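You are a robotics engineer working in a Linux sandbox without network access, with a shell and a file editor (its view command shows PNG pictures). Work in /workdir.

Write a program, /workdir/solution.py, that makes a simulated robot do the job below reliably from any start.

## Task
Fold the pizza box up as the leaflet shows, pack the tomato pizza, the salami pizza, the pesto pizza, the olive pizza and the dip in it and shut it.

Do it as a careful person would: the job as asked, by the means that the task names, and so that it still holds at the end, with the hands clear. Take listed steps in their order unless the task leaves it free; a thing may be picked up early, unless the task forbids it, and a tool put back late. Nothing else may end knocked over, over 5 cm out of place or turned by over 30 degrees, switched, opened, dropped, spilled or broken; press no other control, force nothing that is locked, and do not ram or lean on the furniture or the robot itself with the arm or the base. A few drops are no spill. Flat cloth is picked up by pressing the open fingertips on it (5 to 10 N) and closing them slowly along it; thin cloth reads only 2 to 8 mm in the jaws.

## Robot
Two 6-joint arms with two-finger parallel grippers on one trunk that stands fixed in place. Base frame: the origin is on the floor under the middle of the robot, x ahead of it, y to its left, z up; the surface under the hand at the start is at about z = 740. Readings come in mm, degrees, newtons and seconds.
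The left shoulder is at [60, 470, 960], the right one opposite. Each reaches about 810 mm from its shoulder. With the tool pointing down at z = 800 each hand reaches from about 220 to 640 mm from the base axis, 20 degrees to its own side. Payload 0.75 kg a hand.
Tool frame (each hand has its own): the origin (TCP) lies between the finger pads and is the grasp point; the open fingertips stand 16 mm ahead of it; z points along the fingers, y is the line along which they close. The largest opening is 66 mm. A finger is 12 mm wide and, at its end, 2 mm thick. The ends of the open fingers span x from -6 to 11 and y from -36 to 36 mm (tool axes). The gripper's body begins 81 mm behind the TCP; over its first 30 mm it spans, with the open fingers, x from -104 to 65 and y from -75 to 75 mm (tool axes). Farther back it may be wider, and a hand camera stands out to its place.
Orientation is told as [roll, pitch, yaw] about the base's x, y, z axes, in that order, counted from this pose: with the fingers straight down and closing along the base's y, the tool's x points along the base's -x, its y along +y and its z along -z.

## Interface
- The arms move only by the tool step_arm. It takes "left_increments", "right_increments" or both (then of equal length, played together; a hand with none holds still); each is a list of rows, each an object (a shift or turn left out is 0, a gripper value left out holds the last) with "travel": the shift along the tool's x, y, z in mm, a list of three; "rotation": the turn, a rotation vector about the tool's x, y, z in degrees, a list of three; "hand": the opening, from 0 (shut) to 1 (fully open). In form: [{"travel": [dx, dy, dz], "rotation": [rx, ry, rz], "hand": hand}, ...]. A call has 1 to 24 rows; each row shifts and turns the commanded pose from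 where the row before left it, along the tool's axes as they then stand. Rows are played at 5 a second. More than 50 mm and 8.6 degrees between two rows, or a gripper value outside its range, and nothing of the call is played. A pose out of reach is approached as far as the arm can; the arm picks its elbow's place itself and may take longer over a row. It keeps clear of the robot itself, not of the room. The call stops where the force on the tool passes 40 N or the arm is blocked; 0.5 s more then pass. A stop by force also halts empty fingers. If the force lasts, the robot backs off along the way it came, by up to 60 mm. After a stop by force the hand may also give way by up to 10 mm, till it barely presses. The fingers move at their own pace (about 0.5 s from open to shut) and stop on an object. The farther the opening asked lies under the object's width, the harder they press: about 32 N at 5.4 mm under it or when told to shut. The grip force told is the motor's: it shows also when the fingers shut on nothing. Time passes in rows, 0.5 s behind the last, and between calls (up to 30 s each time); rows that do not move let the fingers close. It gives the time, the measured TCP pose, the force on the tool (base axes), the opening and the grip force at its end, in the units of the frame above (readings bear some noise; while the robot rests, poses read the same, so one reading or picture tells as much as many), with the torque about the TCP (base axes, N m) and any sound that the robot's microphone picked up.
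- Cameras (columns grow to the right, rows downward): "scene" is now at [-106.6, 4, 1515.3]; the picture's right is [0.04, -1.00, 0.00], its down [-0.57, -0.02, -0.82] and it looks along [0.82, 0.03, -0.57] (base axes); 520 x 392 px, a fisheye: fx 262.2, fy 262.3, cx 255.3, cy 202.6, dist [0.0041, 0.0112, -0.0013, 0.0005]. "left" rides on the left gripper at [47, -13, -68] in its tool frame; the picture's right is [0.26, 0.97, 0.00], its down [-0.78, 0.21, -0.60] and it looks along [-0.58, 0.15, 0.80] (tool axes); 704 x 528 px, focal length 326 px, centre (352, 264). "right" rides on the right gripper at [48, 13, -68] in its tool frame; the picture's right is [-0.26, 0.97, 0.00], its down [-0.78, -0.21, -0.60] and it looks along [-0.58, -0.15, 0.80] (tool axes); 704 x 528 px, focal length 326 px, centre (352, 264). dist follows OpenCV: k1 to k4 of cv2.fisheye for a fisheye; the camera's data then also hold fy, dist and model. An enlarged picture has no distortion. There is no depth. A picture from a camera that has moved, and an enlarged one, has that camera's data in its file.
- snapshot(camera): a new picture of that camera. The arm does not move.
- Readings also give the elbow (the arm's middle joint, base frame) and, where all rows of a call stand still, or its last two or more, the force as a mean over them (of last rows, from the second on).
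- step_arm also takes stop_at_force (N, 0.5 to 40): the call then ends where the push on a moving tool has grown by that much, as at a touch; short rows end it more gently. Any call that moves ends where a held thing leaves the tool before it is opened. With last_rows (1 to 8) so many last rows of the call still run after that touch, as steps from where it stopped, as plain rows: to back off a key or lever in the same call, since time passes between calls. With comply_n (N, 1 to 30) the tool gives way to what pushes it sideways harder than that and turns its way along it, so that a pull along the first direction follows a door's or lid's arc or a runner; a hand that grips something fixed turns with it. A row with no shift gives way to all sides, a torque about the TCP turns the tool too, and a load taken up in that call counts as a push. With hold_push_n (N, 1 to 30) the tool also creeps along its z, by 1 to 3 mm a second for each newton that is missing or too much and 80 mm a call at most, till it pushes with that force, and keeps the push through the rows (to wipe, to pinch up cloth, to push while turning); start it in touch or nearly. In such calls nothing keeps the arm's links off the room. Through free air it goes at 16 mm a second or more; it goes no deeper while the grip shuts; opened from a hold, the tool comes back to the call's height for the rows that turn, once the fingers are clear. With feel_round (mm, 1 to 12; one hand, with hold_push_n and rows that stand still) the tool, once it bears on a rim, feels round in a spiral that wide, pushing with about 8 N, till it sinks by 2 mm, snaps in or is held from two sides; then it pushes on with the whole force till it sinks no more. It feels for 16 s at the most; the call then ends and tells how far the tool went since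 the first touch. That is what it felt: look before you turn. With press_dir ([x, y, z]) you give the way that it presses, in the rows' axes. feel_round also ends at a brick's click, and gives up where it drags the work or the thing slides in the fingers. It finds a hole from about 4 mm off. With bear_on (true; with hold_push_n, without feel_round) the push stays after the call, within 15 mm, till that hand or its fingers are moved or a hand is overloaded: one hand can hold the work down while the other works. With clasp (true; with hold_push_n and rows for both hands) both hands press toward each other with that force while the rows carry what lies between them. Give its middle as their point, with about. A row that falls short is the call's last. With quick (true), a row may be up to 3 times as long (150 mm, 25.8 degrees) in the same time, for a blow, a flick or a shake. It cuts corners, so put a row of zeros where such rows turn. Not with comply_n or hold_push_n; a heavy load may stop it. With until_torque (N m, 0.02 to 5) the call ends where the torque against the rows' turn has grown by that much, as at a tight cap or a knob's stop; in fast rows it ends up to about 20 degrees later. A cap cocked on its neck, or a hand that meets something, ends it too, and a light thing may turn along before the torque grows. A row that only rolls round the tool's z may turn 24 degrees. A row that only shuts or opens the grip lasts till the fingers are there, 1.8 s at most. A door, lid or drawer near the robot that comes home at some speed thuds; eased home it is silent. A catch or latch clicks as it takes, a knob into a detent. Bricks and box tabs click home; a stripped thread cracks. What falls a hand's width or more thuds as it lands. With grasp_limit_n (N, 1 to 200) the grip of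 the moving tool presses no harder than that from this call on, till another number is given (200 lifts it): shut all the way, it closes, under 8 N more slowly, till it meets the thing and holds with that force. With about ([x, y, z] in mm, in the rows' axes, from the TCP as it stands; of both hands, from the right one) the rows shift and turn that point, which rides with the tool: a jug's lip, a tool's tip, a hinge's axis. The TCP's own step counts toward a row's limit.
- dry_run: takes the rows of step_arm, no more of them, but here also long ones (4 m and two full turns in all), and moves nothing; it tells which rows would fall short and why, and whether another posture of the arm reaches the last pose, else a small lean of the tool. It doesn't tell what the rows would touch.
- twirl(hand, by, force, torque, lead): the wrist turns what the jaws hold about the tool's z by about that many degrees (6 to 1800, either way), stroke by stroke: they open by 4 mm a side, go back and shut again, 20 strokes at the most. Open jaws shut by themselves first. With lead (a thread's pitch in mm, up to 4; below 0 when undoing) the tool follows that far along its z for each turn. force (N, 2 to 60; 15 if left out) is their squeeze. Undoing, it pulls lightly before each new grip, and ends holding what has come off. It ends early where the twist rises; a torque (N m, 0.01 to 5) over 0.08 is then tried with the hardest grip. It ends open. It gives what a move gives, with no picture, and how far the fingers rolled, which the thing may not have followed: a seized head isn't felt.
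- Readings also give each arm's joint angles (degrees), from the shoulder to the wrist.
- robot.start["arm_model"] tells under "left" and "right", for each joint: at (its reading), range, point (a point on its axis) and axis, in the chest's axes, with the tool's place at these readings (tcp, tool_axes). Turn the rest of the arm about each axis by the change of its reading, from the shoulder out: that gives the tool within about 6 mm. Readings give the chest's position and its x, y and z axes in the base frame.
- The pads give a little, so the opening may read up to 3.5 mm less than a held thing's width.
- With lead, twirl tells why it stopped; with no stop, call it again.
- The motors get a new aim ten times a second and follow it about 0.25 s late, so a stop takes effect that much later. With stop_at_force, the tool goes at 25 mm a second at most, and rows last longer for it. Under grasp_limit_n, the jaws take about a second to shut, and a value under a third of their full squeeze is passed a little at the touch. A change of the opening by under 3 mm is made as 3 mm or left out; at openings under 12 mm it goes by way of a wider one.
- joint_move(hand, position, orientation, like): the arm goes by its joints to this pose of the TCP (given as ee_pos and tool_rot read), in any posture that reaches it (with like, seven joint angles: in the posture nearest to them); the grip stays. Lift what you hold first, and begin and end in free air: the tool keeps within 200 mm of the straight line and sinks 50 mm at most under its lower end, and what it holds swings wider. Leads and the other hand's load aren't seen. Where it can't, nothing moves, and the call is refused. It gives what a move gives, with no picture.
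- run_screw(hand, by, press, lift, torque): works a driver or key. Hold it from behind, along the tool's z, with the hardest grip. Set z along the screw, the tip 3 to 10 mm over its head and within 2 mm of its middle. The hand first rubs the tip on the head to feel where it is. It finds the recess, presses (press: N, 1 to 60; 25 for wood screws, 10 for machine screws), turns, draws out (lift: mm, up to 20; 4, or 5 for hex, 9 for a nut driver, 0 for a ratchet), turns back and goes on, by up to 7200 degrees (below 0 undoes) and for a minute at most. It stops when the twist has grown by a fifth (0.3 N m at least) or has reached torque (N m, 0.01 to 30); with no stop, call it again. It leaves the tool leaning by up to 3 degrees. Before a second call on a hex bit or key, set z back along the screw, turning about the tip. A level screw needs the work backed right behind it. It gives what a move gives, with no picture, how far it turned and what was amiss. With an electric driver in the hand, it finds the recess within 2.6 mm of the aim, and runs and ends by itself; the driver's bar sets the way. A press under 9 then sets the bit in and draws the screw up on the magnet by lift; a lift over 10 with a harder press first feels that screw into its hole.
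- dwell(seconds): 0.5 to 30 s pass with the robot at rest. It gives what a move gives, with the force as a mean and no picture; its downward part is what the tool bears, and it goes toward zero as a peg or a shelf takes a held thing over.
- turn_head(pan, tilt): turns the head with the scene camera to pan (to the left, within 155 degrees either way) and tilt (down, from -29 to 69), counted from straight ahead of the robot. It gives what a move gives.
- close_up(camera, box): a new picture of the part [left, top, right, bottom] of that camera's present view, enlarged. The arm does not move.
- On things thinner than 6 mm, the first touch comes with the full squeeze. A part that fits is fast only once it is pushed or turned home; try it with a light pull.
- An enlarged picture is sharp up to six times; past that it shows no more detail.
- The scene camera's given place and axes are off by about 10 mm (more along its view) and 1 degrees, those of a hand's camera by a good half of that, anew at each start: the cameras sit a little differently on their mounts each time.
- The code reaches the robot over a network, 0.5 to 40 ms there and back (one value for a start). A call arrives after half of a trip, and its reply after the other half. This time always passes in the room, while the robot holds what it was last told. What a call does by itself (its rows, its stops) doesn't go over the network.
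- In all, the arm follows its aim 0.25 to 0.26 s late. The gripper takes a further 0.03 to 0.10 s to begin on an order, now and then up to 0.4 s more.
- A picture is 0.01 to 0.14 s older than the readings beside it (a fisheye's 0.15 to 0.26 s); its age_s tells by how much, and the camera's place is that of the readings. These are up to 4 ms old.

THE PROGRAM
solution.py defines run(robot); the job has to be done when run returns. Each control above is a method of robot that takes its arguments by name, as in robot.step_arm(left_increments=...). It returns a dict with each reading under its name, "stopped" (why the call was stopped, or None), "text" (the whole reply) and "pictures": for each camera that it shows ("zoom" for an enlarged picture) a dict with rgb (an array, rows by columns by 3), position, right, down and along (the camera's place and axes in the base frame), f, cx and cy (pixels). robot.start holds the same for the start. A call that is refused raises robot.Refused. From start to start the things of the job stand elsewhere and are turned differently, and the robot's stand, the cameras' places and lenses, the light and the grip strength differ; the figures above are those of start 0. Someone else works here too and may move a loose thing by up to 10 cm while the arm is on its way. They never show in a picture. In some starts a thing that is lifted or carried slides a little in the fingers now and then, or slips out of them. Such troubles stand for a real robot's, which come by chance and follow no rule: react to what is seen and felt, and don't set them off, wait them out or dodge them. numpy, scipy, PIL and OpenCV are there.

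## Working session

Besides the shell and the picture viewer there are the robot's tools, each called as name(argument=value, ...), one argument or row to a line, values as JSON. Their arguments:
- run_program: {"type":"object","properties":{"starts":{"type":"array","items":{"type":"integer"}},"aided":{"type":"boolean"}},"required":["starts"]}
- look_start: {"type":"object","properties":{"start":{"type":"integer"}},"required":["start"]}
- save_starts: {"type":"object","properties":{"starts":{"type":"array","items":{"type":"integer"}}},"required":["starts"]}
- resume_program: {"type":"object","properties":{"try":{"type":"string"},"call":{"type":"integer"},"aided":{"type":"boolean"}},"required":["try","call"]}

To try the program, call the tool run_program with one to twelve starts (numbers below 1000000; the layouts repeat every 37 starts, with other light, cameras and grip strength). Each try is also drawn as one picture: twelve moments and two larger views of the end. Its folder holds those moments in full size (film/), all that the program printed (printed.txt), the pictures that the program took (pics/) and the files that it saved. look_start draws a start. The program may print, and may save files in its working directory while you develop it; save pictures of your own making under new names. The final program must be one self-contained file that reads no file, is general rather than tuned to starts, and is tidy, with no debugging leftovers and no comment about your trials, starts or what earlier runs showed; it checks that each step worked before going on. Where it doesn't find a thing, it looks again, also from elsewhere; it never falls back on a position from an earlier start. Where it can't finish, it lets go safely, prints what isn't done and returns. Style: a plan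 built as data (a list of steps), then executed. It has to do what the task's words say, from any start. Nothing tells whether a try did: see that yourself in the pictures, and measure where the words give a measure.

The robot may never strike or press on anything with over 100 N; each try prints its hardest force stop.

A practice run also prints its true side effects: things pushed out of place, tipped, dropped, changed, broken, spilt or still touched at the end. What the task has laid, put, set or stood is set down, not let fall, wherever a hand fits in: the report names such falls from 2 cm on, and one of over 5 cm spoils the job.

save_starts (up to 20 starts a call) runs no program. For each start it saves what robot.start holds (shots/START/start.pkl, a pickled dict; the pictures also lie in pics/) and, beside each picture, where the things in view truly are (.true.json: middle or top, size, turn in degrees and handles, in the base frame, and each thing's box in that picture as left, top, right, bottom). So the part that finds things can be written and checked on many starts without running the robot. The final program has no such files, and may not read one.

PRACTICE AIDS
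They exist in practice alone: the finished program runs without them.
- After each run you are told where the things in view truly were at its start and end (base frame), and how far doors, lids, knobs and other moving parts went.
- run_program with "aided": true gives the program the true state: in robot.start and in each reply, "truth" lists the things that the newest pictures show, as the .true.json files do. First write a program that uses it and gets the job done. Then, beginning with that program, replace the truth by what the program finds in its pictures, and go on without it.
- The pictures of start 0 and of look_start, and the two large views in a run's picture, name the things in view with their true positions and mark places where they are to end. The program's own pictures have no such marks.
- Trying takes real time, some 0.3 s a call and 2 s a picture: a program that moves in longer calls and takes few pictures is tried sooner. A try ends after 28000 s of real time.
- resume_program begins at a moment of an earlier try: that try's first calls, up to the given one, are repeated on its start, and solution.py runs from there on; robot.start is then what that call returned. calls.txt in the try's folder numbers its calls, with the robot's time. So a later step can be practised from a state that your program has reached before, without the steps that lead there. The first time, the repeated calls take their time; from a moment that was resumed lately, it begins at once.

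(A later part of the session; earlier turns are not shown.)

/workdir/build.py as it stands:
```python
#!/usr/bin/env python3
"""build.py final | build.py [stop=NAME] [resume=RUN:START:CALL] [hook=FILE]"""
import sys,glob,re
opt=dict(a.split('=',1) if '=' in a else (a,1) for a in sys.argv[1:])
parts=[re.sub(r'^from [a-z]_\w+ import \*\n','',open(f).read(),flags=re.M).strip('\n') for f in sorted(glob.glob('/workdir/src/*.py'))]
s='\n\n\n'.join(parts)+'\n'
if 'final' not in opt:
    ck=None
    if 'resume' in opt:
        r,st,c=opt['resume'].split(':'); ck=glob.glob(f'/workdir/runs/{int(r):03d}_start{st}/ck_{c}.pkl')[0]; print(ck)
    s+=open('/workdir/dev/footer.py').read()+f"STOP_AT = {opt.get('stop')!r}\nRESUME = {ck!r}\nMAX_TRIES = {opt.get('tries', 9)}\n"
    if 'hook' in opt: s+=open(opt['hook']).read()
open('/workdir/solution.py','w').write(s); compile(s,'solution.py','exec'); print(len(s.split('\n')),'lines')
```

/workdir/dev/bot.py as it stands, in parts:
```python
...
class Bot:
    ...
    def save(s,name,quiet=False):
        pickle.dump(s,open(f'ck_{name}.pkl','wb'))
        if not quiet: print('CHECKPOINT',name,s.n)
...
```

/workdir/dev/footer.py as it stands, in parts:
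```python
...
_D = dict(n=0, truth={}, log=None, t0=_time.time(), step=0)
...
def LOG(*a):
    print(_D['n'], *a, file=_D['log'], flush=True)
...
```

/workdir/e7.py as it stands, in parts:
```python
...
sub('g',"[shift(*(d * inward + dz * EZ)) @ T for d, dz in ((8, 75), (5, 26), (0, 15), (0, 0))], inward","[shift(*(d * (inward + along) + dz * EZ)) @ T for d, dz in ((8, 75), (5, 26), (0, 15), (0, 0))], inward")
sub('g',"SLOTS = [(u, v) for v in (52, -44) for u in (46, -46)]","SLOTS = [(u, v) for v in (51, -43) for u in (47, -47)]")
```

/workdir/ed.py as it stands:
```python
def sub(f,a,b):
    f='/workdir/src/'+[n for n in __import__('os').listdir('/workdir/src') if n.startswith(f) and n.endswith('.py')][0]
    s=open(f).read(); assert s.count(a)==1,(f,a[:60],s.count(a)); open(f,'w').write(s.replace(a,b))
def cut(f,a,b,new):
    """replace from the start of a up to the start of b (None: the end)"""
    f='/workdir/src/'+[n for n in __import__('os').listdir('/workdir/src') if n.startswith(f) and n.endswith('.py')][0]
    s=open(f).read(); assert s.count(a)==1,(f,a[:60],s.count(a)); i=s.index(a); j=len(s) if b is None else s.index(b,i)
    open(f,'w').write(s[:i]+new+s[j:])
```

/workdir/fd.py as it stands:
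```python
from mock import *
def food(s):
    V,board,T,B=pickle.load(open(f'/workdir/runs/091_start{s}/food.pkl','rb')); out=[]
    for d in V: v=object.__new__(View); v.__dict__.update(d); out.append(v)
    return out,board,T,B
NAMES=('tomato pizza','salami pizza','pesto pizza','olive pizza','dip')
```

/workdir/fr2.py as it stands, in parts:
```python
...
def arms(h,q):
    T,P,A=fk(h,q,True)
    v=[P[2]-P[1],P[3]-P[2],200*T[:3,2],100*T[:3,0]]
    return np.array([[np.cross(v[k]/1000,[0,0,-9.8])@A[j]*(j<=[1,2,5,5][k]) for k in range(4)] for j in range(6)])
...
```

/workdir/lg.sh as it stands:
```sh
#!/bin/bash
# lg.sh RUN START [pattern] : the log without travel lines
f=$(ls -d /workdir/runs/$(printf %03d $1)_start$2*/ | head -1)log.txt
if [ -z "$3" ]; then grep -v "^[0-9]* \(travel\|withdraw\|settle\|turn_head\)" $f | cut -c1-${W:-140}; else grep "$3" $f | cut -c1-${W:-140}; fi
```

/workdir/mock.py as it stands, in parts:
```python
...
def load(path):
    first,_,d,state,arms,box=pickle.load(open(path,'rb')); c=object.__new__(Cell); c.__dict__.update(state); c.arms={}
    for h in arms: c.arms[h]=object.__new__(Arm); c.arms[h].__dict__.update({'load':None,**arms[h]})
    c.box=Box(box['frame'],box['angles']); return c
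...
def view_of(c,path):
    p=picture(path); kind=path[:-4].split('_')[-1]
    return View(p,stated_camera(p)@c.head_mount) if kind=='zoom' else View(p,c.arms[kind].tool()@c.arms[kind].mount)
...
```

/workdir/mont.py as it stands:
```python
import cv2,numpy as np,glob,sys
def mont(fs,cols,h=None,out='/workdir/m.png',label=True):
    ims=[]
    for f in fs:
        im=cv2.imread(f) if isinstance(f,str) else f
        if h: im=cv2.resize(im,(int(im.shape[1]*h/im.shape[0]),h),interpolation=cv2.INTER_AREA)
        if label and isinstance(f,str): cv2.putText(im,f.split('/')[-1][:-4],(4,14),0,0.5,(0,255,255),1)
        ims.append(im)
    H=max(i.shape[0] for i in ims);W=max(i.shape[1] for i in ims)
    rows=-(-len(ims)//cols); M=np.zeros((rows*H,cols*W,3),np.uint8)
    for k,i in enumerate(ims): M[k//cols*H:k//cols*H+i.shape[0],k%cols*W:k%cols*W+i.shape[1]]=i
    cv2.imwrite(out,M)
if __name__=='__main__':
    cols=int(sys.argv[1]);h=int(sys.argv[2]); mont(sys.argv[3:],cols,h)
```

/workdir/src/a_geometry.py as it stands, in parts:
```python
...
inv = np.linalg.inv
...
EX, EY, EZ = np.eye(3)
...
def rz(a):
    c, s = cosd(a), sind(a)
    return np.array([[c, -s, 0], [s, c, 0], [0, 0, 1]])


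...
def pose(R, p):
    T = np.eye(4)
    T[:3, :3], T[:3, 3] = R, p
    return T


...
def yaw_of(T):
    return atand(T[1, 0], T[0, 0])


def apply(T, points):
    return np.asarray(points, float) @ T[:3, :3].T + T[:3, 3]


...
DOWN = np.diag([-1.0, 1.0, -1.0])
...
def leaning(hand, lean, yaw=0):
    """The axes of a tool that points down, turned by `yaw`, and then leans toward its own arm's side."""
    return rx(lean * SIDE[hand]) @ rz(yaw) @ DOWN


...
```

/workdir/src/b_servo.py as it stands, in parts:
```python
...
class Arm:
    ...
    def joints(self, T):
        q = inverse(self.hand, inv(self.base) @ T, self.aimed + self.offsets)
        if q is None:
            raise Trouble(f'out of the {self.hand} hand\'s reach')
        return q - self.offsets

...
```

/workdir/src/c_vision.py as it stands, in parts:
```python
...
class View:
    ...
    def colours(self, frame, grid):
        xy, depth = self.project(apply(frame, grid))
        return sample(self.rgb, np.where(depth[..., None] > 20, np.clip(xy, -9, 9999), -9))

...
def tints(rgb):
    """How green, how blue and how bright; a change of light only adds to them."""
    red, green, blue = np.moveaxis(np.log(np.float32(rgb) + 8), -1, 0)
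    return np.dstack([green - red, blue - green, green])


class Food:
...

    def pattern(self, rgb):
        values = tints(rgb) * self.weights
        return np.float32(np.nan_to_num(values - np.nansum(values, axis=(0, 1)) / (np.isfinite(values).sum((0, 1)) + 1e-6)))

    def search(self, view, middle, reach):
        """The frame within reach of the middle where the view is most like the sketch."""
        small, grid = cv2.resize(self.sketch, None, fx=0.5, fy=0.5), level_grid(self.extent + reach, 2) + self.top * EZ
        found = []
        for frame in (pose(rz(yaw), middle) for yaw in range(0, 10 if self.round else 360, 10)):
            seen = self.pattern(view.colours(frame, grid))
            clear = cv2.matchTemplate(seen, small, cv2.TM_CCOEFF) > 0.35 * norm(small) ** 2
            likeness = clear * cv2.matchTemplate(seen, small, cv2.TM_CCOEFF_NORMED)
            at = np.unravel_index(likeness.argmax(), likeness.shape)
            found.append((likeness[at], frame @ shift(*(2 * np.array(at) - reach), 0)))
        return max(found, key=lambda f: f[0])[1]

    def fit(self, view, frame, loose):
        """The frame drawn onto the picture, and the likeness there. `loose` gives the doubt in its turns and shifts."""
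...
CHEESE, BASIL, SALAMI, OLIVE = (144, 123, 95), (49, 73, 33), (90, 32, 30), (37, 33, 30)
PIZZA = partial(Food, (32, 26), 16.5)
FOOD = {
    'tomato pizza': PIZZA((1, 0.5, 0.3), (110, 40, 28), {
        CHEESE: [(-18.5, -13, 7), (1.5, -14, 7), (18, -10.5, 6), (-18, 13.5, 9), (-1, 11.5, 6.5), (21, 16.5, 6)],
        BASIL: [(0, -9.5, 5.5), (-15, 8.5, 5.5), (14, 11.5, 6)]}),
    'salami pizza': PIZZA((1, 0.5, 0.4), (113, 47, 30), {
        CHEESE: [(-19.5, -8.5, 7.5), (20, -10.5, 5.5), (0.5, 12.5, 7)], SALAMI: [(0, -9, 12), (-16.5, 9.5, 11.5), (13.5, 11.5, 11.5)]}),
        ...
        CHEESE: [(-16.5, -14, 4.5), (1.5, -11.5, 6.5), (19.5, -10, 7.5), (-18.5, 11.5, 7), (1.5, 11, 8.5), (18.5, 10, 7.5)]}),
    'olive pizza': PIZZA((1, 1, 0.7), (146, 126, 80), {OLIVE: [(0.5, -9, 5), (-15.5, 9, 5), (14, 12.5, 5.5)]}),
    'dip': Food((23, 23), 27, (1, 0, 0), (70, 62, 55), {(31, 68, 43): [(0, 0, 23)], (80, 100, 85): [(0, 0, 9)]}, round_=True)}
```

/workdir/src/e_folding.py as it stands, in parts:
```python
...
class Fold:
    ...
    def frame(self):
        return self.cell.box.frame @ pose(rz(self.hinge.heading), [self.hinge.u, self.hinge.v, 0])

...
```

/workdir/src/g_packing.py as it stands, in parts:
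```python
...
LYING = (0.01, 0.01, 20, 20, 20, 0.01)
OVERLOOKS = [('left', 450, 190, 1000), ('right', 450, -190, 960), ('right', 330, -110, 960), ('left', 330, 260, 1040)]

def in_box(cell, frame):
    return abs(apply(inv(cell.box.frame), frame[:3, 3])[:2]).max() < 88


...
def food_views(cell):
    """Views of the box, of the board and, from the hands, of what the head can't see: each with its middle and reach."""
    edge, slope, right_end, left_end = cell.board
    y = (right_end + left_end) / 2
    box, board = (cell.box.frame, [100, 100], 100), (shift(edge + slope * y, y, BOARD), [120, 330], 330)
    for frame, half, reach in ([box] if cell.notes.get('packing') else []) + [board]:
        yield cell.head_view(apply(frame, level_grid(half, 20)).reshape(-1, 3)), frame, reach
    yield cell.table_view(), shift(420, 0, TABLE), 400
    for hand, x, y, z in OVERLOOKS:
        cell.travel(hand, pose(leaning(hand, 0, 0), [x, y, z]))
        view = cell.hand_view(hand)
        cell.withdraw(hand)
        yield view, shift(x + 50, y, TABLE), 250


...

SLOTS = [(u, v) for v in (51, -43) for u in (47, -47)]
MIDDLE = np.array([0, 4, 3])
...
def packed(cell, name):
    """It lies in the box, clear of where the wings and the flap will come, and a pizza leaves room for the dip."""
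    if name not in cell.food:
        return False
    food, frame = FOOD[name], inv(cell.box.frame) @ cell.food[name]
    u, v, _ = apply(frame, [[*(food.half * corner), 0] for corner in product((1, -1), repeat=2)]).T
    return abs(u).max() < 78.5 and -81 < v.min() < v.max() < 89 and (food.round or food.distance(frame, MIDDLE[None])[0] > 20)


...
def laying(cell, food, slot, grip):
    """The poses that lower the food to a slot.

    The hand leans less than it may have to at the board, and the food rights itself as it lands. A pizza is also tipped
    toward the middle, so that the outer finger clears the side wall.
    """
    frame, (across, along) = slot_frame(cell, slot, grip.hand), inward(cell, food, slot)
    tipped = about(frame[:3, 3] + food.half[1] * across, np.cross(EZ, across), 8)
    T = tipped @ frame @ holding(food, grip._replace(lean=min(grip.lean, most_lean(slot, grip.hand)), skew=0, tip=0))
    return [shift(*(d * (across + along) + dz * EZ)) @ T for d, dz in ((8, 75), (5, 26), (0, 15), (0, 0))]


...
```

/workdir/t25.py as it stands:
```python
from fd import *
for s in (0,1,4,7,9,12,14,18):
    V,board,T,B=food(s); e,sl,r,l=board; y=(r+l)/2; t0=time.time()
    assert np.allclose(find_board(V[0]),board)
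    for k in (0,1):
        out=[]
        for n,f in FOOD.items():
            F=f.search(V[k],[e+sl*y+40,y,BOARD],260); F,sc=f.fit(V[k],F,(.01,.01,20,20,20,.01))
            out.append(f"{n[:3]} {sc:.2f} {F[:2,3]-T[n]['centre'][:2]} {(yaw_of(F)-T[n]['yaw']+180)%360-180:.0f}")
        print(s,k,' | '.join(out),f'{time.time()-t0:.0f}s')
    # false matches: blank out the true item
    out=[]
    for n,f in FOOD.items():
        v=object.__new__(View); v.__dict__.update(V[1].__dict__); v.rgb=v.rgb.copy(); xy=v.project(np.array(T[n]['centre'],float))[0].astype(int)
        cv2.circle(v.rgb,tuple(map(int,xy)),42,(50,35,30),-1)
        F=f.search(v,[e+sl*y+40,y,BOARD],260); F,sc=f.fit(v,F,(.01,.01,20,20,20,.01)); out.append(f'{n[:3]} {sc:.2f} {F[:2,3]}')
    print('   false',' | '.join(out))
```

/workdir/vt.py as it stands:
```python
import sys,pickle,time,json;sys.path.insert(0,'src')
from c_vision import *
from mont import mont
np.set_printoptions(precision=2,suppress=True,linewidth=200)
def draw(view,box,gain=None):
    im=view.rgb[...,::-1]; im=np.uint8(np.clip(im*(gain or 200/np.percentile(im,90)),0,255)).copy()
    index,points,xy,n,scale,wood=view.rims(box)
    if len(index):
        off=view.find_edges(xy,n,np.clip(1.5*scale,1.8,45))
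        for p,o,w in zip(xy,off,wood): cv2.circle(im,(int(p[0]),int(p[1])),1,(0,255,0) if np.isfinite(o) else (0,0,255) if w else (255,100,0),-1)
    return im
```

resume_program(
  try="093_start2",
  call=759,
  aided=true,
)

```text
start 2: the program ran to its end; ended at 1501 s after 125 calls; force stops 0; side effects: none; picture: runs/095_start2/film.png
truly, at the start (base frame, mm): pizza box middle [271.0, 4.0, 741.0], turned 1.0 degrees; tomato pizza middle [528.0, 186.0, 759.0], turned -87.0 degrees; pizza box inside top [271.0, 5.0, 743.0], turned 1.0 degrees; salami pizza middle [528.0, 88.0, 759.0], turned -92.0 degrees; pesto pizza middle [527.0, -10.0, 759.0], turned -88.0 degrees; olive pizza middle [527.0, -108.0, 759.0], turned -93.0 degrees; dip middle [527.0, -199.0, 763.0], turned -90.0 degrees; pizza box wall top middle [273.0, -141.0, 741.0], turned to -0.0 degrees (shut 90.0, open 0.0); pizza box front wall middle [273.0, -113.0, 741.0], turned to -0.0 degrees (shut 90.0, open 0.0); pizza box right front ear middle [384.0, -112.0, 741.0], turned to -0.0 degrees (shut 90.0, open 0.0); pizza box inner wall middle [274.0, -169.0, 741.0], turned to 0.0 degrees (shut 90.0, open 0.0); pizza box right side middle [382.0, 6.0, 741.0], turned to 0.0 degrees (shut 90.0, open 0.0); pizza box back wall middle [268.0, 120.0, 741.0], turned to -0.0 degrees (shut 90.0, open 0.0); pizza box right back ear middle [380.0, 122.0, 741.0], turned to 0.0 degrees (shut 90.0, open 0.0); pizza box right lid wing middle [368.0, 237.0, 741.0], turned to 0.0 degrees (shut 90.0, open 0.0); pizza box lid middle [266.0, 232.0, 741.0], turned to 0.0 degrees (shut 90.0, open 0.0)
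truly, at the end (base frame, mm): pizza box middle [343.0, -38.0, 741.0], turned 4.0 degrees; tomato pizza middle [382.0, 16.0, 752.0], turned -84.0 degrees; pizza box inside top [343.0, -36.0, 743.0], turned 4.0 degrees; salami pizza middle [295.0, 11.0, 752.0], turned -85.0 degrees; pesto pizza middle [392.0, -78.0, 752.0], turned -85.0 degrees; olive pizza middle [302.0, -87.0, 752.0], turned -85.0 degrees; dip middle [527.0, -199.0, 763.0], turned -90.0 degrees; pizza box lid flap middle [322.0, 240.0, 888.0], turned to 46.6 degrees (shut 90.0, open 0.0); battery barrel middle [298.0, -397.0, 783.0], turned -90.0 degrees; microphone handle middle [418.0, -407.0, 792.0], turned -90.0 degrees; slim battery middle [298.0, -449.0, 769.0], turned 180.0 degrees; cell holder middle [298.0, -437.0, 753.0], turned -90.0 degrees; pizza box wall top middle [349.0, -126.0, 792.0], turned to 81.7 degrees (shut 90.0, open 0.0); pizza box front wall middle [350.0, -129.0, 767.0], turned to 89.5 degrees (shut 90.0, open 0.0); pizza box lid middle [327.0, 166.0, 819.0], turned to -0.9 degrees (shut 90.0, open 0.0); pizza box right lid wing middle [406.0, 164.0, 837.0], turned to 102.3 degrees (shut 90.0, open 0.0)
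truly, parts that move: pizza box wall top turns from 90 (shut) to 0 (open) degrees: -0 at the start, -0 to 81.7 on the way, 81.7 at the end; pizza box front wall turns from 90 (shut) to 0 (open) degrees: -0 at the start, -0 to 89.5 on the way, 89.5 at the end; pizza box right front ear turns from 90 (shut) to 0 (open) degrees: -0 at the start, -0 to 89.6 on the way, 89.6 at the end; pizza box inner wall turns from 90 (shut) to 0 (open) degrees: 0 at the start, 0 to 97.4 on the way, 97.4 at the end; pizza box right side turns from 90 (shut) to 0 (open) degrees: 0 at the start, 0 to 89.7 on the way, 88.8 at the end; pizza box back wall turns from 90 (shut) to 0 (open) degrees: -0 at the start, -0 to 35.4 on the way, 35.3 at the end; pizza box right back ear turns from 90 (shut) to 0 (open) degrees: 0 at the start, 0 to 88.4 on the way, 88.4 at the end; pizza box right lid wing turns from 90 (shut) to 0 (open) degrees: 0 at the start, 0 to 102.3 on the way, 102.3 at the end
pack the olive pizza: the olive pizza is not where it was
pack the olive pizza: the olive pizza is not where it was
calls 884 first not done: pack the olive pizza
```

```bash
cd /workdir && W=150 ./lg.sh 95 2 | grep -v "LOOK\|ATTEMPT"
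```

```text
759 PLAN pesto pizza [529.7  -8.1 750. ] [528.0, -10.0, 759.0] 91 left 1 39 6 10.5 0.0 4 (47, -43)
762 PLAN pesto pizza [529.6  -9.6 748.6] [528.0, -10.0, 759.0] 91 left 1 39 6 10.5 0.0 4 (47, -43)
764 close_in l:e[ 0.9 -0.7  0.8] F[-3.  2.  2.] w66.1 g0.0  
765 pack l:e[ 2.  -2.3  0.3] F[1. 0. 1.] w48.4 g5.5 pes529,-10,760,-88,0 
766 pack l:e[ 1.4 -2.3  0.2] F[-2.  2.  3.] w45.6 g2.3  
767 carry l:e[ 1.  -2.5  3.1] F[ 4. -2. -2.] w45.6 g2.5 pes529,-10,812,-88,0 
769 HELD 6 10.5
770 carry l:e[-1.6  1.7 -1.7] F[-2.  5.  1.] w45.6 g2.1 pes385,-73,770,-83,21 
772 carry l:e[-0.1 -1.1  0. ] F[-2.  5.  2.] w45.4 g1.6 pes387,-75,756,-85,8 
773 let_go l:e[-0.7 -0.8 -0.5] F[ 3. -4. -2.] w56.3 g0.0 box342,-37,741,4,0 tom382,17,752,-84,0 sal294,11,752,-85,0 pes386,-76,752,-85,0 
774 let_go l:e[ 0.6 -2.5 -0.7] F[ 3. -4. -1.] w56.3 g0.1  
781 ==== RESULT 759 pack the pesto pizza  t35
781 PLAN pesto pizza [388.1 -74.2 743. ] [386.0, -76.0, 752.0] -85 right -1 8 0 10.5 -0.0 9.0 (47, -43)
783 PLAN pesto pizza [388.  -74.2 743.3] [386.0, -76.0, 752.0] -86 right 1 8 0 10.5 -0.0 9.0 (47, -43)
786 close_in r:e[-2.3 -0.6  0.9] F[1. 1. 1.] w65.8 g0.1  
790 pack r:e[-0.3  1.2  1.4] F[-1. -1.  1.] w47.9 g2.6 pes386,-75,753,-85,0 
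791 pack r:e[0.7 0.7 1.3] F[ 1. -1.  1.] w45.6 g2.4 pes387,-76,752,-85,1 
792 shove r:e[-1.2  0.6  1.4] F[-4. -2.  2.] w45.6 g2.4 pes392,-77,752,-85,1 
793 let_go r:e[ 1.2 -0.4  2.5] F[ 2.  3. -2.] w56.6 g0.1 box343,-38,741,4,0 tom383,17,752,-84,0 sal295,11,752,-84,0 pes393,-78,752,-85,0 
794 let_go r:e[-2.3 -0.7 -0.3] F[ 1.  1. -2.] w56.6 g0.1  
801 ==== RESULT 781 pack the pesto pizza ok t64
801 PLAN olive pizza [ 529.4 -106.2  750. ] [527.0, -108.0, 759.0] -94 right 1 28 0 10.5 0 4 (-47, -43)
804 PLAN olive pizza [ 528.6 -105.6  749.2] [527.0, -108.0, 759.0] -94 right 1 28 0 10.5 0 4 (-47, -43)
806 close_in r:e[-1.4 -0.  -0.5] F[-3. -2.  1.] w65.8 g0.2  
807 pack r:e[-0.   2.3  0.3] F[-1. -1.  1.] w47.0 g2.5 oli526,-107,760,-94,0 
808 pack r:e[-0.1  2.3  0.1] F[-2. -2.  2.] w45.9 g2.5  
809 carry r:e[-1.3  2.   2.8] F[ 2.  2. -2.] w45.9 g2.0 oli525,-107,813,-93,0 
811 HELD 0 10.5
812 carry r:e[-0.9  0.5 -0.3] F[0. 0. 0.] w45.9 g2.8 oli301,-86,772,-82,24 
813 carry r:e[-1.1 -0.3 -0.5] F[2. 1. 2.] w44.8 g2.4 oli301,-87,756,-85,8 
814 let_go r:e[-0.6 -0.1 -0.1] F[-2. -1.  0.] w55.7 g0.3 tom382,16,752,-84,0 sal295,11,752,-85,0 pes392,-78,752,-85,0 oli302,-87,752,-85,0 
815 let_go r:e[0.  0.9 1.5] F[-1.  0. -2.] w55.7 g0.1  
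840 ==== RESULT 801 pack the olive pizza  t136
862 ==== RESULT 840 pack the olive pizza  t175
884 ==== RESULT 862 pack the olive pizza  t213
884 END fw=90 wt=82 iw=97 bw=35 lid=-1 flap=47 fs=89 ffe=90 fbe=88 fwg=102 ns=89 nfe=90 nbe=88 nwg=97 box343,-38,741,4,0
```

```bash
cd /workdir && ls runs/095_start2/pics | grep png | tail -7; cat > t28.py <<'EOF'
from mock import *
c=load('runs/095_start2/ck_862.pkl'); fs=sorted(glob.glob('runs/095_start2/pics/*.png'),key=lambda f:int(f.split('/')[-1].split('_')[0]))[-7:]
for f,o in zip(fs,[None]*3+OVERLOOKS):
    if o: c.arms[o[0]].q=c.arms[o[0]].joints(pose(DOWN,o[1:]))
    v=view_of(c,f); out=[]
    for n,food in FOOD.items():
        F=food.search(v,[*c.box.frame[:2,3],743],100); F,sc=food.fit(v,F,LYING); out.append(f'{n[:3]} {sc:.2f} {apply(inv(c.box.frame),F[:3,3])[:2]}')
    F,sc=FOOD['olive pizza'].fit(v,pose(rz(-85),[304,-86,743]),LYING)
    print(' | '.join(out),'| true',round(sc,2))
import os; os.system('python3 mont.py 3 480 '+' '.join(fs[:1]+fs[3:]))
EOF
python3 t28.py
```

```text
936_zoom.png
937_zoom.png
938_zoom.png
940_left.png
944_right.png
948_right.png
953_left.png
tom 0.91 [42.73 50.76] | sal 0.83 [-45.09  51.18] | pes 0.88 [ 46.27 -43.37] | oli 0.55 [-45.23 -45.62] | dip 0.47 [-8.4 51.1] | true 0.55
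tom 0.92 [42.65 50.71] | sal 0.83 [-45.23  51.21] | pes 0.87 [ 46.17 -43.44] | oli 0.49 [-45.86 -45.61] | dip 0.49 [-8.14 51.23] | true 0.49
tom 0.90 [42.59 50.51] | sal 0.82 [-45.38  51.1 ] | pes 0.83 [ 46.11 -43.68] | oli 0.41 [-46.52 -45.65] | dip 0.49 [-8.06 51.03] | true 0.41
tom 0.00 [-107.48  -91.91] | sal 0.00 [-107.48  -91.91] | pes 0.00 [-107.48  -91.91] | oli 0.00 [-107.48  -91.91] | dip 0.00 [-107.48  -91.91] | true 0.0
tom 0.00 [-107.48  -91.91] | sal 0.00 [-107.48  -91.91] | pes 0.00 [-107.48  -91.91] | oli 0.29 [ 67.57 -55.43] | dip 0.00 [-107.48  -91.91] | true 0.0
tom 0.91 [43.04 52.73] | sal 0.40 [45.49 53.26] | pes 0.89 [ 46.8  -42.43] | oli 0.51 [-45.75 -44.49] | dip 0.45 [-3.44 48.51] | true 0.51
tom 0.83 [40.76 49.94] | sal 0.38 [35.11  2.18] | pes 0.47 [51.13 41.03] | oli 0.38 [-23.64  76.75] | dip 0.00 [-107.48  -91.91] | true 0.0
```

View /workdir/m.png

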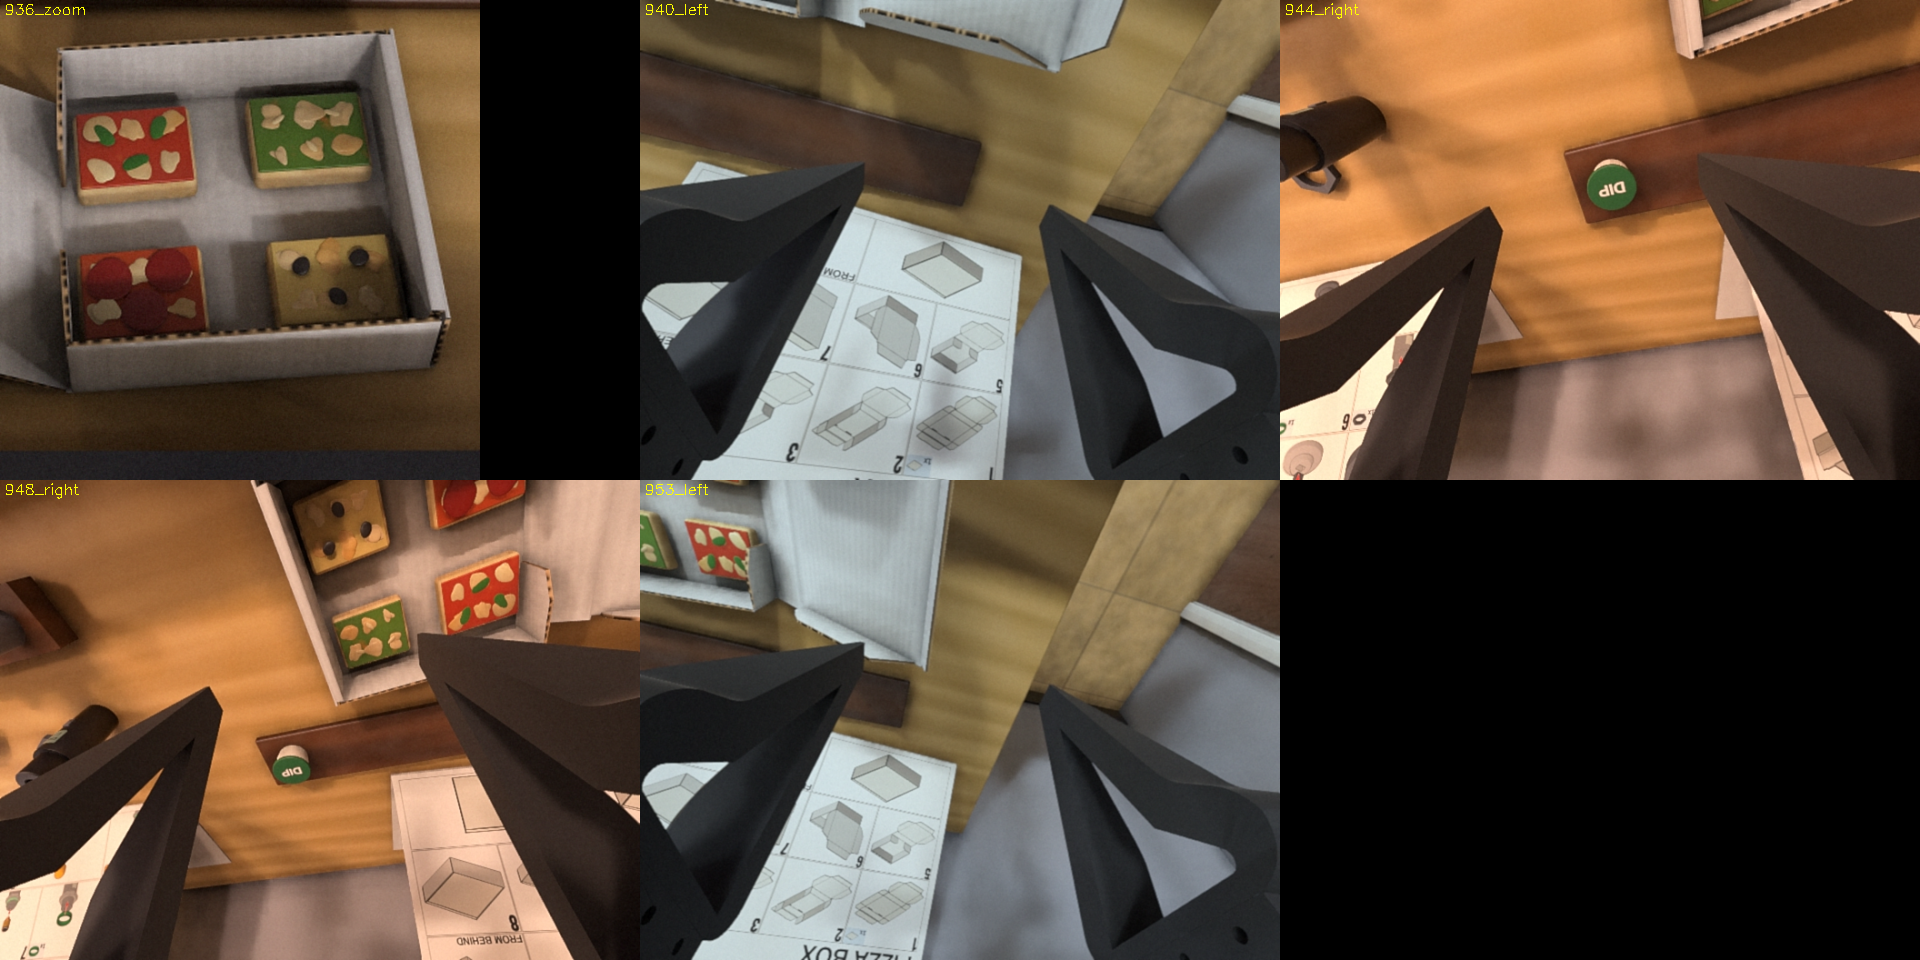

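```bash
cd /workdir && cat > t29.py <<'EOF'
from fd import *
import c_vision as cv
c=load('runs/095_start2/ck_862.pkl'); fs=sorted(glob.glob('runs/095_start2/pics/*.png'),key=lambda f:int(f.split('/')[-1].split('_')[0]))[-7:]
c.arms['right'].q=c.arms['right'].joints(pose(DOWN,OVERLOOKS[2][1:]))
cases=[(view_of(c,fs[i]),pose(rz(-85),[304,-86,743])) for i in (0,1,5)]
for s in (0,12,9):
    V,b,T,B=food(s); t=T['olive pizza']; cases.append((V[1],pose(rz(t['yaw']),[*t['centre'][:2],750])))
class F2(Food):
    def __init__(s,sig,*a): s.sig=sig; super().__init__(*a)
    def pattern(s,rgb):
        p=super().pattern(rgb)
        return p-cv2.GaussianBlur(p,(0,0),s.sig) if s.sig else p
ch={(150,128,92):[(-16,-10,5.5),(17,-12,6),(-22,13,5),(20,8,4.5)],(160,120,65):[(-1,13,7)]}
for sig in (0,10,6,4):
  for w in ((1,1,.7),(1,1,.3),(0.5,1,.15)):
    for extra in ({},ch):
        f=F2(sig,(32,26),16.5,w,(146,126,74),{**extra,OLIVE:[(0.5,-9,5),(-15.5,9,5),(14,12.5,5.5)]})
        print(sig,w,len(extra),[round(float(f.fit(v,F,LYING)[1]),2) for v,F in cases])
ims=[]
for v,F in cases:
    f=FOOD['olive pizza']; F,_=f.fit(v,F,LYING); rgb=v.colours(F,f.grid); t=tints(rgb); t-=np.nanmean(t,(0,1))
    ims.append(np.vstack([rgb*1.5]+[np.dstack([128+t[...,i]*k]*3) for i,k in enumerate((400,400,150))]))
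Image.fromarray(np.clip(np.nan_to_num(np.hstack(ims)),0,255).astype(np.uint8)).resize((46*6*3,58*4*3),3).save('m.png')
EOF
python3 t29.py
```

```text
0 (1, 1, 0.7) 0 [0.56, 0.49, 0.51, 0.91, 0.78, 0.91]
0 (1, 1, 0.7) 2 [0.57, 0.5, 0.53, 0.94, 0.81, 0.94]
0 (1, 1, 0.3) 0 [0.67, 0.52, 0.61, 0.79, 0.71, 0.8]
0 (1, 1, 0.3) 2 [0.71, 0.58, 0.66, 0.89, 0.8, 0.89]
0 (0.5, 1, 0.15) 0 [0.76, 0.59, 0.72, 0.72, 0.69, 0.73]
0 (0.5, 1, 0.15) 2 [0.82, 0.7, 0.79, 0.86, 0.81, 0.86]
10 (1, 1, 0.7) 0 [0.82, 0.79, 0.79, 0.92, 0.79, 0.92]
10 (1, 1, 0.7) 2 [0.84, 0.8, 0.82, 0.94, 0.81, 0.94]
10 (1, 1, 0.3) 0 [0.83, 0.73, 0.78, 0.81, 0.74, 0.83]
10 (1, 1, 0.3) 2 [0.85, 0.78, 0.83, 0.89, 0.8, 0.89]
10 (0.5, 1, 0.15) 0 [0.85, 0.71, 0.81, 0.75, 0.72, 0.77]
10 (0.5, 1, 0.15) 2 [0.88, 0.8, 0.86, 0.87, 0.81, 0.87]
6 (1, 1, 0.7) 0 [0.83, 0.8, 0.8, 0.91, 0.77, 0.91]
6 (1, 1, 0.7) 2 [0.84, 0.82, 0.82, 0.93, 0.78, 0.93]
6 (1, 1, 0.3) 0 [0.82, 0.72, 0.77, 0.81, 0.71, 0.82]
6 (1, 1, 0.3) 2 [0.84, 0.76, 0.81, 0.88, 0.76, 0.87]
6 (0.5, 1, 0.15) 0 [0.84, 0.69, 0.8, 0.75, 0.69, 0.76]
6 (0.5, 1, 0.15) 2 [0.86, 0.76, 0.83, 0.85, 0.77, 0.85]
4 (1, 1, 0.7) 0 [0.79, 0.77, 0.75, 0.89, 0.73, 0.89]
4 (1, 1, 0.7) 2 [0.79, 0.79, 0.77, 0.91, 0.74, 0.9]
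4 (1, 1, 0.3) 0 [0.78, 0.66, 0.72, 0.78, 0.66, 0.79]
4 (1, 1, 0.3) 2 [0.79, 0.7, 0.75, 0.83, 0.68, 0.83]
4 (0.5, 1, 0.15) 0 [0.81, 0.61, 0.76, 0.71, 0.63, 0.73]
4 (0.5, 1, 0.15) 2 [0.81, 0.68, 0.78, 0.79, 0.68, 0.8]
```

View /workdir/m.png

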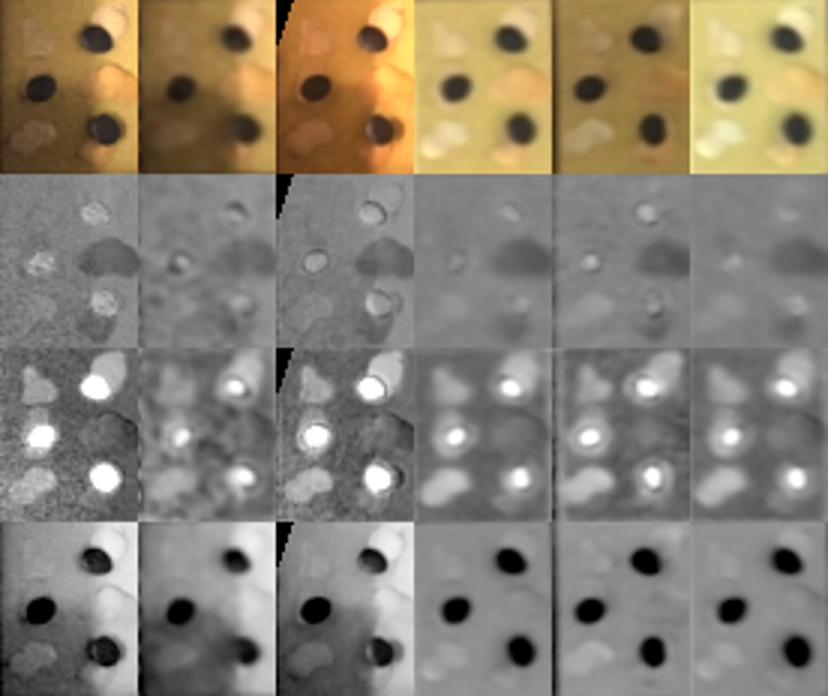

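```bash
cd /workdir && cat > e9.py <<'EOF'
from ed import *
sub('c','''    def pattern(self, rgb):
        values = tints(rgb) * self.weights
        return np.float32(np.nan_to_num(values - np.nansum(values, axis=(0, 1)) / (np.isfinite(values).sum((0, 1)) + 1e-6)))
''','''    def pattern(self, rgb, step=1):
        """The tints about their mean, with shadows taken out of the brightness."""
        values = tints(rgb) * self.weights
        values = np.float32(np.nan_to_num(values - np.nansum(values, axis=(0, 1)) / (np.isfinite(values).sum((0, 1)) + 1e-6)))
        values[..., 2] -= cv2.GaussianBlur(values[..., 2], (0, 0), 10 / step)
        return values
''')
sub('c',"seen = self.pattern(view.colours(frame, grid))","seen = self.pattern(view.colours(frame, grid), 2)")
sub('c',"""PIZZA((1, 1, 0.7), (146, 126, 80), {OLIVE: [(0.5, -9, 5), (-15.5, 9, 5), (14, 12.5, 5.5)]}),""","""PIZZA((1, 1, 0.5), (146, 126, 74), {
        CHEESE: [(-16, -10, 5.5), (17, -12, 6), (-22, 13, 5), (20, 8, 4.5)], (160, 120, 65): [(-1, 13, 7)],
        OLIVE: [(0.5, -9, 5), (-15.5, 9, 5), (14, 12.5, 5.5)]}),""")
sub('g',"[('left', 450, 190, 1000), ('right', 450, -190, 960), ('right', 330, -110, 960), ('left', 330, 260, 1040)]","[('right', 290, -70, 960), ('left', 450, 190, 1000), ('right', 450, -190, 960), ('left', 300, 330, 1020)]")
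sub('g',"pose(leaning(hand, 0, 0), [x, y, z])","pose(DOWN, [x, y, z])")
sub('g',"for u in (47, -47)]","for u in (46, -46)]")
sub('g',"np.cross(EZ, across), 8)","np.cross(EZ, across), 10)")
sub('g',"MIDDLE[None])[0] > 20)","MIDDLE[None])[0] > 18)")
EOF
python3 e9.py; python3 t25.py | cut -c1-200 | grep -v "^[0-9]* 1" | cut -c1-160; sed -i 's/^    if o: .*/    if o: continue/' t28.py; python3 t28.py;  cat > hook_lean.py <<'EOF'
_plan_grip = plan_grip
def plan_grip(cell, name, frame, hands):
    turned, grip, slot = _plan_grip(cell, name, frame, hands)
    if name.startswith('olive') and not in_box(cell, frame):
        grip = grip._replace(lean=45, x=14, skew=-15, tip=7) if abs(yaw_of(turned) + 94) < 8 else grip._replace(lean=34, x=6, tip=0)
    LOG('PLAN', name, turned[:3, 3], _D['truth'][name]['centre'], round(yaw_of(turned)), *grip, slot)
    return turned, grip, slot
_as_held = as_held
def as_held(cell, food, grip):
    g = _as_held(cell, food, grip); LOG('HELD', round(g.x, 1), round(g.z, 1)); return g
EOF
./build.py resume=95:2:801 stop=shut hook=hook_lean.py tries=3
```

```text
0 0 tom 0.87 [-3.16  0.47] -0 | sal 0.87 [-2.07  0.9 ] 0 | pes 0.78 [-1.   1.5] -0 | oli 0.57 [-0.43  0.6 ] -1 | dip 0.92 [-1.43  1.47] 91 4s
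   false tom 0.42 [584.72  68.01] | sal 0.45 [605.5  190.17] | pes 0.50 [620.17 169.72] | oli 0.27 [575.   182.18] | dip 0.00 [ 345.48 -286.  ]
1 0 tom 0.90 [-0.56  0.52] 0 | sal 0.88 [-0.67 -0.33] 0 | pes 0.80 [0.31 0.14] 0 | oli 0.66 [ 0.15 -0.09] -0 | dip 0.92 [-1.11  0.94] 88 4s
   false tom 0.00 [ 343.15 -409.  ] | sal 0.44 [ 619.1 -306.5] | pes 0.49 [578.52  70.74] | oli 0.30 [555.15  63.3 ] | dip 0.00 [ 343.15 -409.  ]
4 0 tom 0.90 [-1.56  1.  ] -0 | sal 0.90 [-0.28  1.  ] -1 | pes 0.82 [0.03 1.42] -1 | oli 0.66 [0.01 1.4 ] -1 | dip 0.92 [-0.88  1.76] 89 4s
   false tom 0.43 [510.89 114.23] | sal 0.45 [526.   237.44] | pes 0.50 [521.29 218.03] | oli 0.28 [497.   228.72] | dip 0.00 [ 275.34 -240.  ]
7 0 tom 0.90 [ 0.66 -0.14] -1 | sal 0.89 [-0.21  0.11] -0 | pes 0.82 [-0.05  0.54] -1 | oli 0.61 [-0.28 -0.29] -1 | dip 0.92 [-1.02  0.24] 86 4s
   false tom 0.00 [ 281.64 -185.  ] | sal 0.45 [527.52 266.92] | pes 0.49 [539.45 242.46] | oli 0.28 [488.59 281.87] | dip 0.00 [ 282.65 -185.71]
9 0 tom 0.87 [-0.13 -2.23] -1 | sal 0.86 [ 0.29 -2.34] -0 | pes 0.81 [-0.78 -1.88] -1 | oli 0.61 [-0.89 -2.45] -1 | dip 0.92 [-3.37 -0.95] 84 4s
   false tom 0.00 [ 314.77 -428.  ] | sal 0.44 [ 585.39 -329.35] | pes 0.50 [556.63  30.33] | oli 0.30 [531.86  42.38] | dip 0.00 [ 314.77 -428.  ]
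12 0 tom 0.87 [2.63 1.71] 0 | sal 0.86 [1.77 2.6 ] 1 | pes 0.78 [-0.    1.92] 0 | oli 0.62 [0.84 1.46] 0 | dip 0.90 [-3.75  1.95] -85 4s
   false tom 0.40 [ 543.74 -125.9 ] | sal 0.45 [ 567.59 -239.05] | pes 0.48 [ 546.77 -200.39] | oli 0.22 [ 522.89 -203.75] | dip 0.00 [ 301.35 -293.  ]
14 0 tom 0.85 [ 0.62 -2.25] -1 | sal 0.86 [-0.11 -2.67] -1 | pes 0.75 [-0.06 -2.05] -1 | oli 0.20 [ 15.95 196.93] -113 | dip 0.92 [-3.55 -1.2 ] 93 4s
   false tom 0.00 [ 354.88 -222.  ] | sal 0.46 [616.94 253.38] | pes 0.52 [631.59 233.18] | oli 0.25 [585.48 243.17] | dip 0.00 [ 354.88 -222.  ]
18 0 tom 0.87 [-0.29 -1.04] -1 | sal 0.86 [ 0.04 -0.85] -0 | pes 0.80 [0.12 0.04] -0 | oli 0.61 [ 0.03 -0.96] -1 | dip 0.92 [-1.63  0.98] 81 5s
   false tom 0.00 [ 279.65 -407.5 ] | sal 0.44 [ 562.96 -304.93] | pes 0.50 [506.79  51.85] | oli 0.30 [482.59  62.74] | dip 0.00 [ 279.65 -407.5 ]
tom 0.91 [42.74 50.77] | sal 0.86 [-45.11  51.19] | pes 0.88 [ 46.27 -43.37] | oli 0.82 [-45.16 -45.61] | dip 0.47 [-8.4 51.1] | true 0.82
tom 0.92 [42.65 50.72] | sal 0.87 [-45.19  51.22] | pes 0.87 [ 46.17 -43.44] | oli 0.78 [-45.69 -45.51] | dip 0.49 [-8.14 51.23] | true 0.78
tom 0.90 [42.59 50.52] | sal 0.86 [-45.27  51.08] | pes 0.83 [ 46.12 -43.7 ] | oli 0.68 [-45.91 -45.76] | dip 0.49 [-8.06 51.03] | true 0.68
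/workdir/runs/095_start2/ck_801.pkl
2168 lines
```

resume_program(
  try="095_start2",
  call=801,
  aided=true,
)

```text
start 2: the program ran to its end; ended at 1441 s after 63 calls; force stops 0; side effects: none; picture: runs/096_start2/film.png
truly, at the start (base frame, mm): pizza box middle [271.0, 4.0, 741.0], turned 1.0 degrees; tomato pizza middle [528.0, 186.0, 759.0], turned -87.0 degrees; pizza box inside top [271.0, 5.0, 743.0], turned 1.0 degrees; salami pizza middle [528.0, 88.0, 759.0], turned -92.0 degrees; pesto pizza middle [527.0, -10.0, 759.0], turned -88.0 degrees; olive pizza middle [527.0, -108.0, 759.0], turned -93.0 degrees; dip middle [527.0, -199.0, 763.0], turned -90.0 degrees; pizza box wall top middle [273.0, -141.0, 741.0], turned to -0.0 degrees (shut 90.0, open 0.0); pizza box front wall middle [273.0, -113.0, 741.0], turned to -0.0 degrees (shut 90.0, open 0.0); pizza box right front ear middle [384.0, -112.0, 741.0], turned to -0.0 degrees (shut 90.0, open 0.0); pizza box inner wall middle [274.0, -169.0, 741.0], turned to 0.0 degrees (shut 90.0, open 0.0); pizza box right side middle [382.0, 6.0, 741.0], turned to 0.0 degrees (shut 90.0, open 0.0); pizza box back wall middle [268.0, 120.0, 741.0], turned to -0.0 degrees (shut 90.0, open 0.0); pizza box right back ear middle [380.0, 122.0, 741.0], turned to 0.0 degrees (shut 90.0, open 0.0); pizza box right lid wing middle [368.0, 237.0, 741.0], turned to 0.0 degrees (shut 90.0, open 0.0); pizza box lid middle [266.0, 232.0, 741.0], turned to 0.0 degrees (shut 90.0, open 0.0)
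truly, at the end (base frame, mm): pizza box middle [338.0, -30.0, 741.0], turned 4.0 degrees; tomato pizza middle [378.0, 23.0, 752.0], turned -84.0 degrees; pizza box inside top [338.0, -29.0, 743.0], turned 4.0 degrees; salami pizza middle [291.0, 17.0, 752.0], turned -85.0 degrees; pesto pizza middle [389.0, -72.0, 752.0], turned -85.0 degrees; olive pizza middle [298.0, -79.0, 752.0], turned -84.0 degrees; dip middle [338.0, -29.0, 756.0], turned -56.0 degrees; pizza box lid flap middle [317.0, 248.0, 888.0], turned to 46.6 degrees (shut 90.0, open 0.0); battery barrel middle [298.0, -397.0, 783.0], turned -90.0 degrees; microphone handle middle [418.0, -407.0, 792.0], turned -90.0 degrees; cell holder middle [298.0, -437.0, 753.0], turned -90.0 degrees; pizza box wall top middle [345.0, -119.0, 792.0], turned to 81.7 degrees (shut 90.0, open 0.0); pizza box front wall middle [345.0, -122.0, 767.0], turned to 89.5 degrees (shut 90.0, open 0.0); pizza box right lid wing middle [401.0, 171.0, 837.0], turned to 102.3 degrees (shut 90.0, open 0.0); pizza box lid middle [323.0, 173.0, 819.0], turned to -0.9 degrees (shut 90.0, open 0.0); pizza box left front ear middle [287.0, -123.0, 767.0], turned to 89.6 degrees (shut 90.0, open 0.0)
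truly, parts that move: pizza box wall top turns from 90 (shut) to 0 (open) degrees: -0 at the start, -0 to 81.7 on the way, 81.7 at the end; pizza box front wall turns from 90 (shut) to 0 (open) degrees: -0 at the start, -0 to 89.5 on the way, 89.5 at the end; pizza box right front ear turns from 90 (shut) to 0 (open) degrees: -0 at the start, -0 to 89.6 on the way, 89.6 at the end; pizza box inner wall turns from 90 (shut) to 0 (open) degrees: 0 at the start, 0 to 97.4 on the way, 97.4 at the end; pizza box right side turns from 90 (shut) to 0 (open) degrees: 0 at the start, 0 to 89.7 on the way, 88.8 at the end; pizza box back wall turns from 90 (shut) to 0 (open) degrees: -0 at the start, -0 to 35.4 on the way, 35.3 at the end; pizza box right back ear turns from 90 (shut) to 0 (open) degrees: 0 at the start, 0 to 88.4 on the way, 88.3 at the end; pizza box right lid wing turns from 90 (shut) to 0 (open) degrees: 0 at the start, 0 to 102.3 on the way, 102.3 at the end
pack the olive pizza: right hand out of reach, approached as far as the arm can: row 11 (row 11: joint 4 at its end (1 is at the shoulder); short by 3.0 mm and 3.0 degrees)
shut: stop here
calls 864 first not done: shut
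```

```bash
cd /workdir && W=150 ./lg.sh 96 2 | grep -v "LOOK\|ATTEMPT"
```

```text
801 PLAN olive pizza [ 529.4 -106.2  750. ] [527.0, -108.0, 759.0] -94 right 1 45 14 10.5 -15 7 (-46, -43)
804 PLAN olive pizza [ 528.6 -105.1  749.4] [527.0, -108.0, 759.0] -94 right 1 45 14 10.5 -15 7 (-46, -43)
806 close_in r:e[-0.9  0.4  1.3] F[-3. -2.  3.] w65.8 g0.2  
810 pack r:e[0.5 1.3 1.9] F[-0.  1.  0.] w54.3 g4.6 oli526,-108,760,-93,0 
811 pack r:e[-0.3  0.7  1.5] F[-1. -0.  1.] w50.7 g1.8 oli527,-107,759,-98,2 
812 shove r:e[3.4 0.2 1.3] F[ 2. -0. -1.] w46.5 g2.3 oli526,-111,760,-132,1 
813 recover r:e[-0.   0.9 10.4] F[ 1.  2. -2.] w60.2 g0.0 bw=37 box338,-30,741,4,0 tom378,23,752,-84,0 sal291,17,752,-85,0 pes389,-72,752,-85,0 oli527
823 ==== RESULT 801 pack the olive pizza  t37
823 PLAN olive pizza [ 529.6 -108.   750. ] [527.0, -111.0, 759.0] -136 right -1 34 6 10.5 -0.0 0 (-46, -43)
825 PLAN olive pizza [ 529.9 -107.5  750.6] [527.0, -111.0, 759.0] -136 right -1 34 6 10.5 -0.0 0 (-46, -43)
827 close_in r:e[-0.  -1.7 -0.5] F[-2. -2.  0.] w66.1 g0.0  
829 pack r:e[ 0.7 -0.2  0. ] F[-0. -1.  0.] w48.4 g6.5 oli527,-110,759,-135,0 
830 pack r:e[ 0.4 -0.   0.1] F[ 0.  0. -0.] w45.1 g2.3 oli527,-110,760,-136,0 
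831 carry r:e[0.9 0.3 0.7] F[ 0.  0. -1.] w45.1 g2.7 oli527,-110,810,-136,0 
833 HELD 6 10.5
834 carry r:e[ 0.8 -0.1 -0. ] F[1. 0. 1.] w45.1 g2.4 oli299,-80,770,-80,28 
835 carry r:e[-0.6  0.  -0.4] F[ 0. -1.  3.] w45.4 g2.3 oli297,-79,756,-85,9 
836 let_go r:e[-0.1  0.9 -0.8] F[-2. -3.  2.] w56.3 g0.0 oli298,-79,752,-85,0 
837 let_go r:e[-0.6  0.9  1.1] F[-1.  0. -2.] w56.3 g0.0 oli298,-79,752,-84,0 
843 ==== RESULT 823 pack the olive pizza ok t69
843 PLAN dip [ 527.7 -196.6  750. ] [528.0, -200.0, 763.0] -121 right 1 15 0 24 -0.0 0.0 [-0.2  2.2]
846 PLAN dip [ 530.7 -199.1  750.3] [528.0, -200.0, 763.0] -121 right 1 15 0 24 -0.0 0.0 [-0.2  2.2]
848 close_in r:e[-0.6 -0.1 -0.6] F[1. 0. 2.] w66.1 g0.0  
849 pack r:e[-1.8  0.4 -2.3] F[-2. -1.  3.] w44.5 g3.8 dip527,-200,763,-91,0 
850 pack r:e[-1.7  0.4 -2.3] F[-2. -0.  4.] w44.5 g4.5  
851 carry r:e[-1.   1.2  0. ] F[-0.  0. -2.] w44.5 g4.2 dip528,-199,816,-91,0 
853 HELD -0.1 23.6
854 carry r:e[-0.  -0.   0.1] F[0. 0. 1.] w44.5 g4.6 dip338,-28,773,-55,0 
855 carry r:e[-0.3 -1.  -1.8] F[-1. -2.  3.] w44.5 g4.3 dip338,-29,757,-56,0 
856 let_go r:e[-0.7 -1.2 -1.9] F[0. 1. 0.] w55.4 g0.2 dip338,-29,756,-56,0 
857 let_go r:e[-1.3  0.9  0.6] F[ 1.  2. -1.] w55.4 g0.0  
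864 ==== RESULT 843 pack the dip ok t104
864 END fw=90 wt=82 iw=97 bw=35 lid=-1 flap=47 fs=89 ffe=90 fbe=88 fwg=102 ns=89 nfe=90 nbe=88 nwg=97 box338,-30,741,4,0
```

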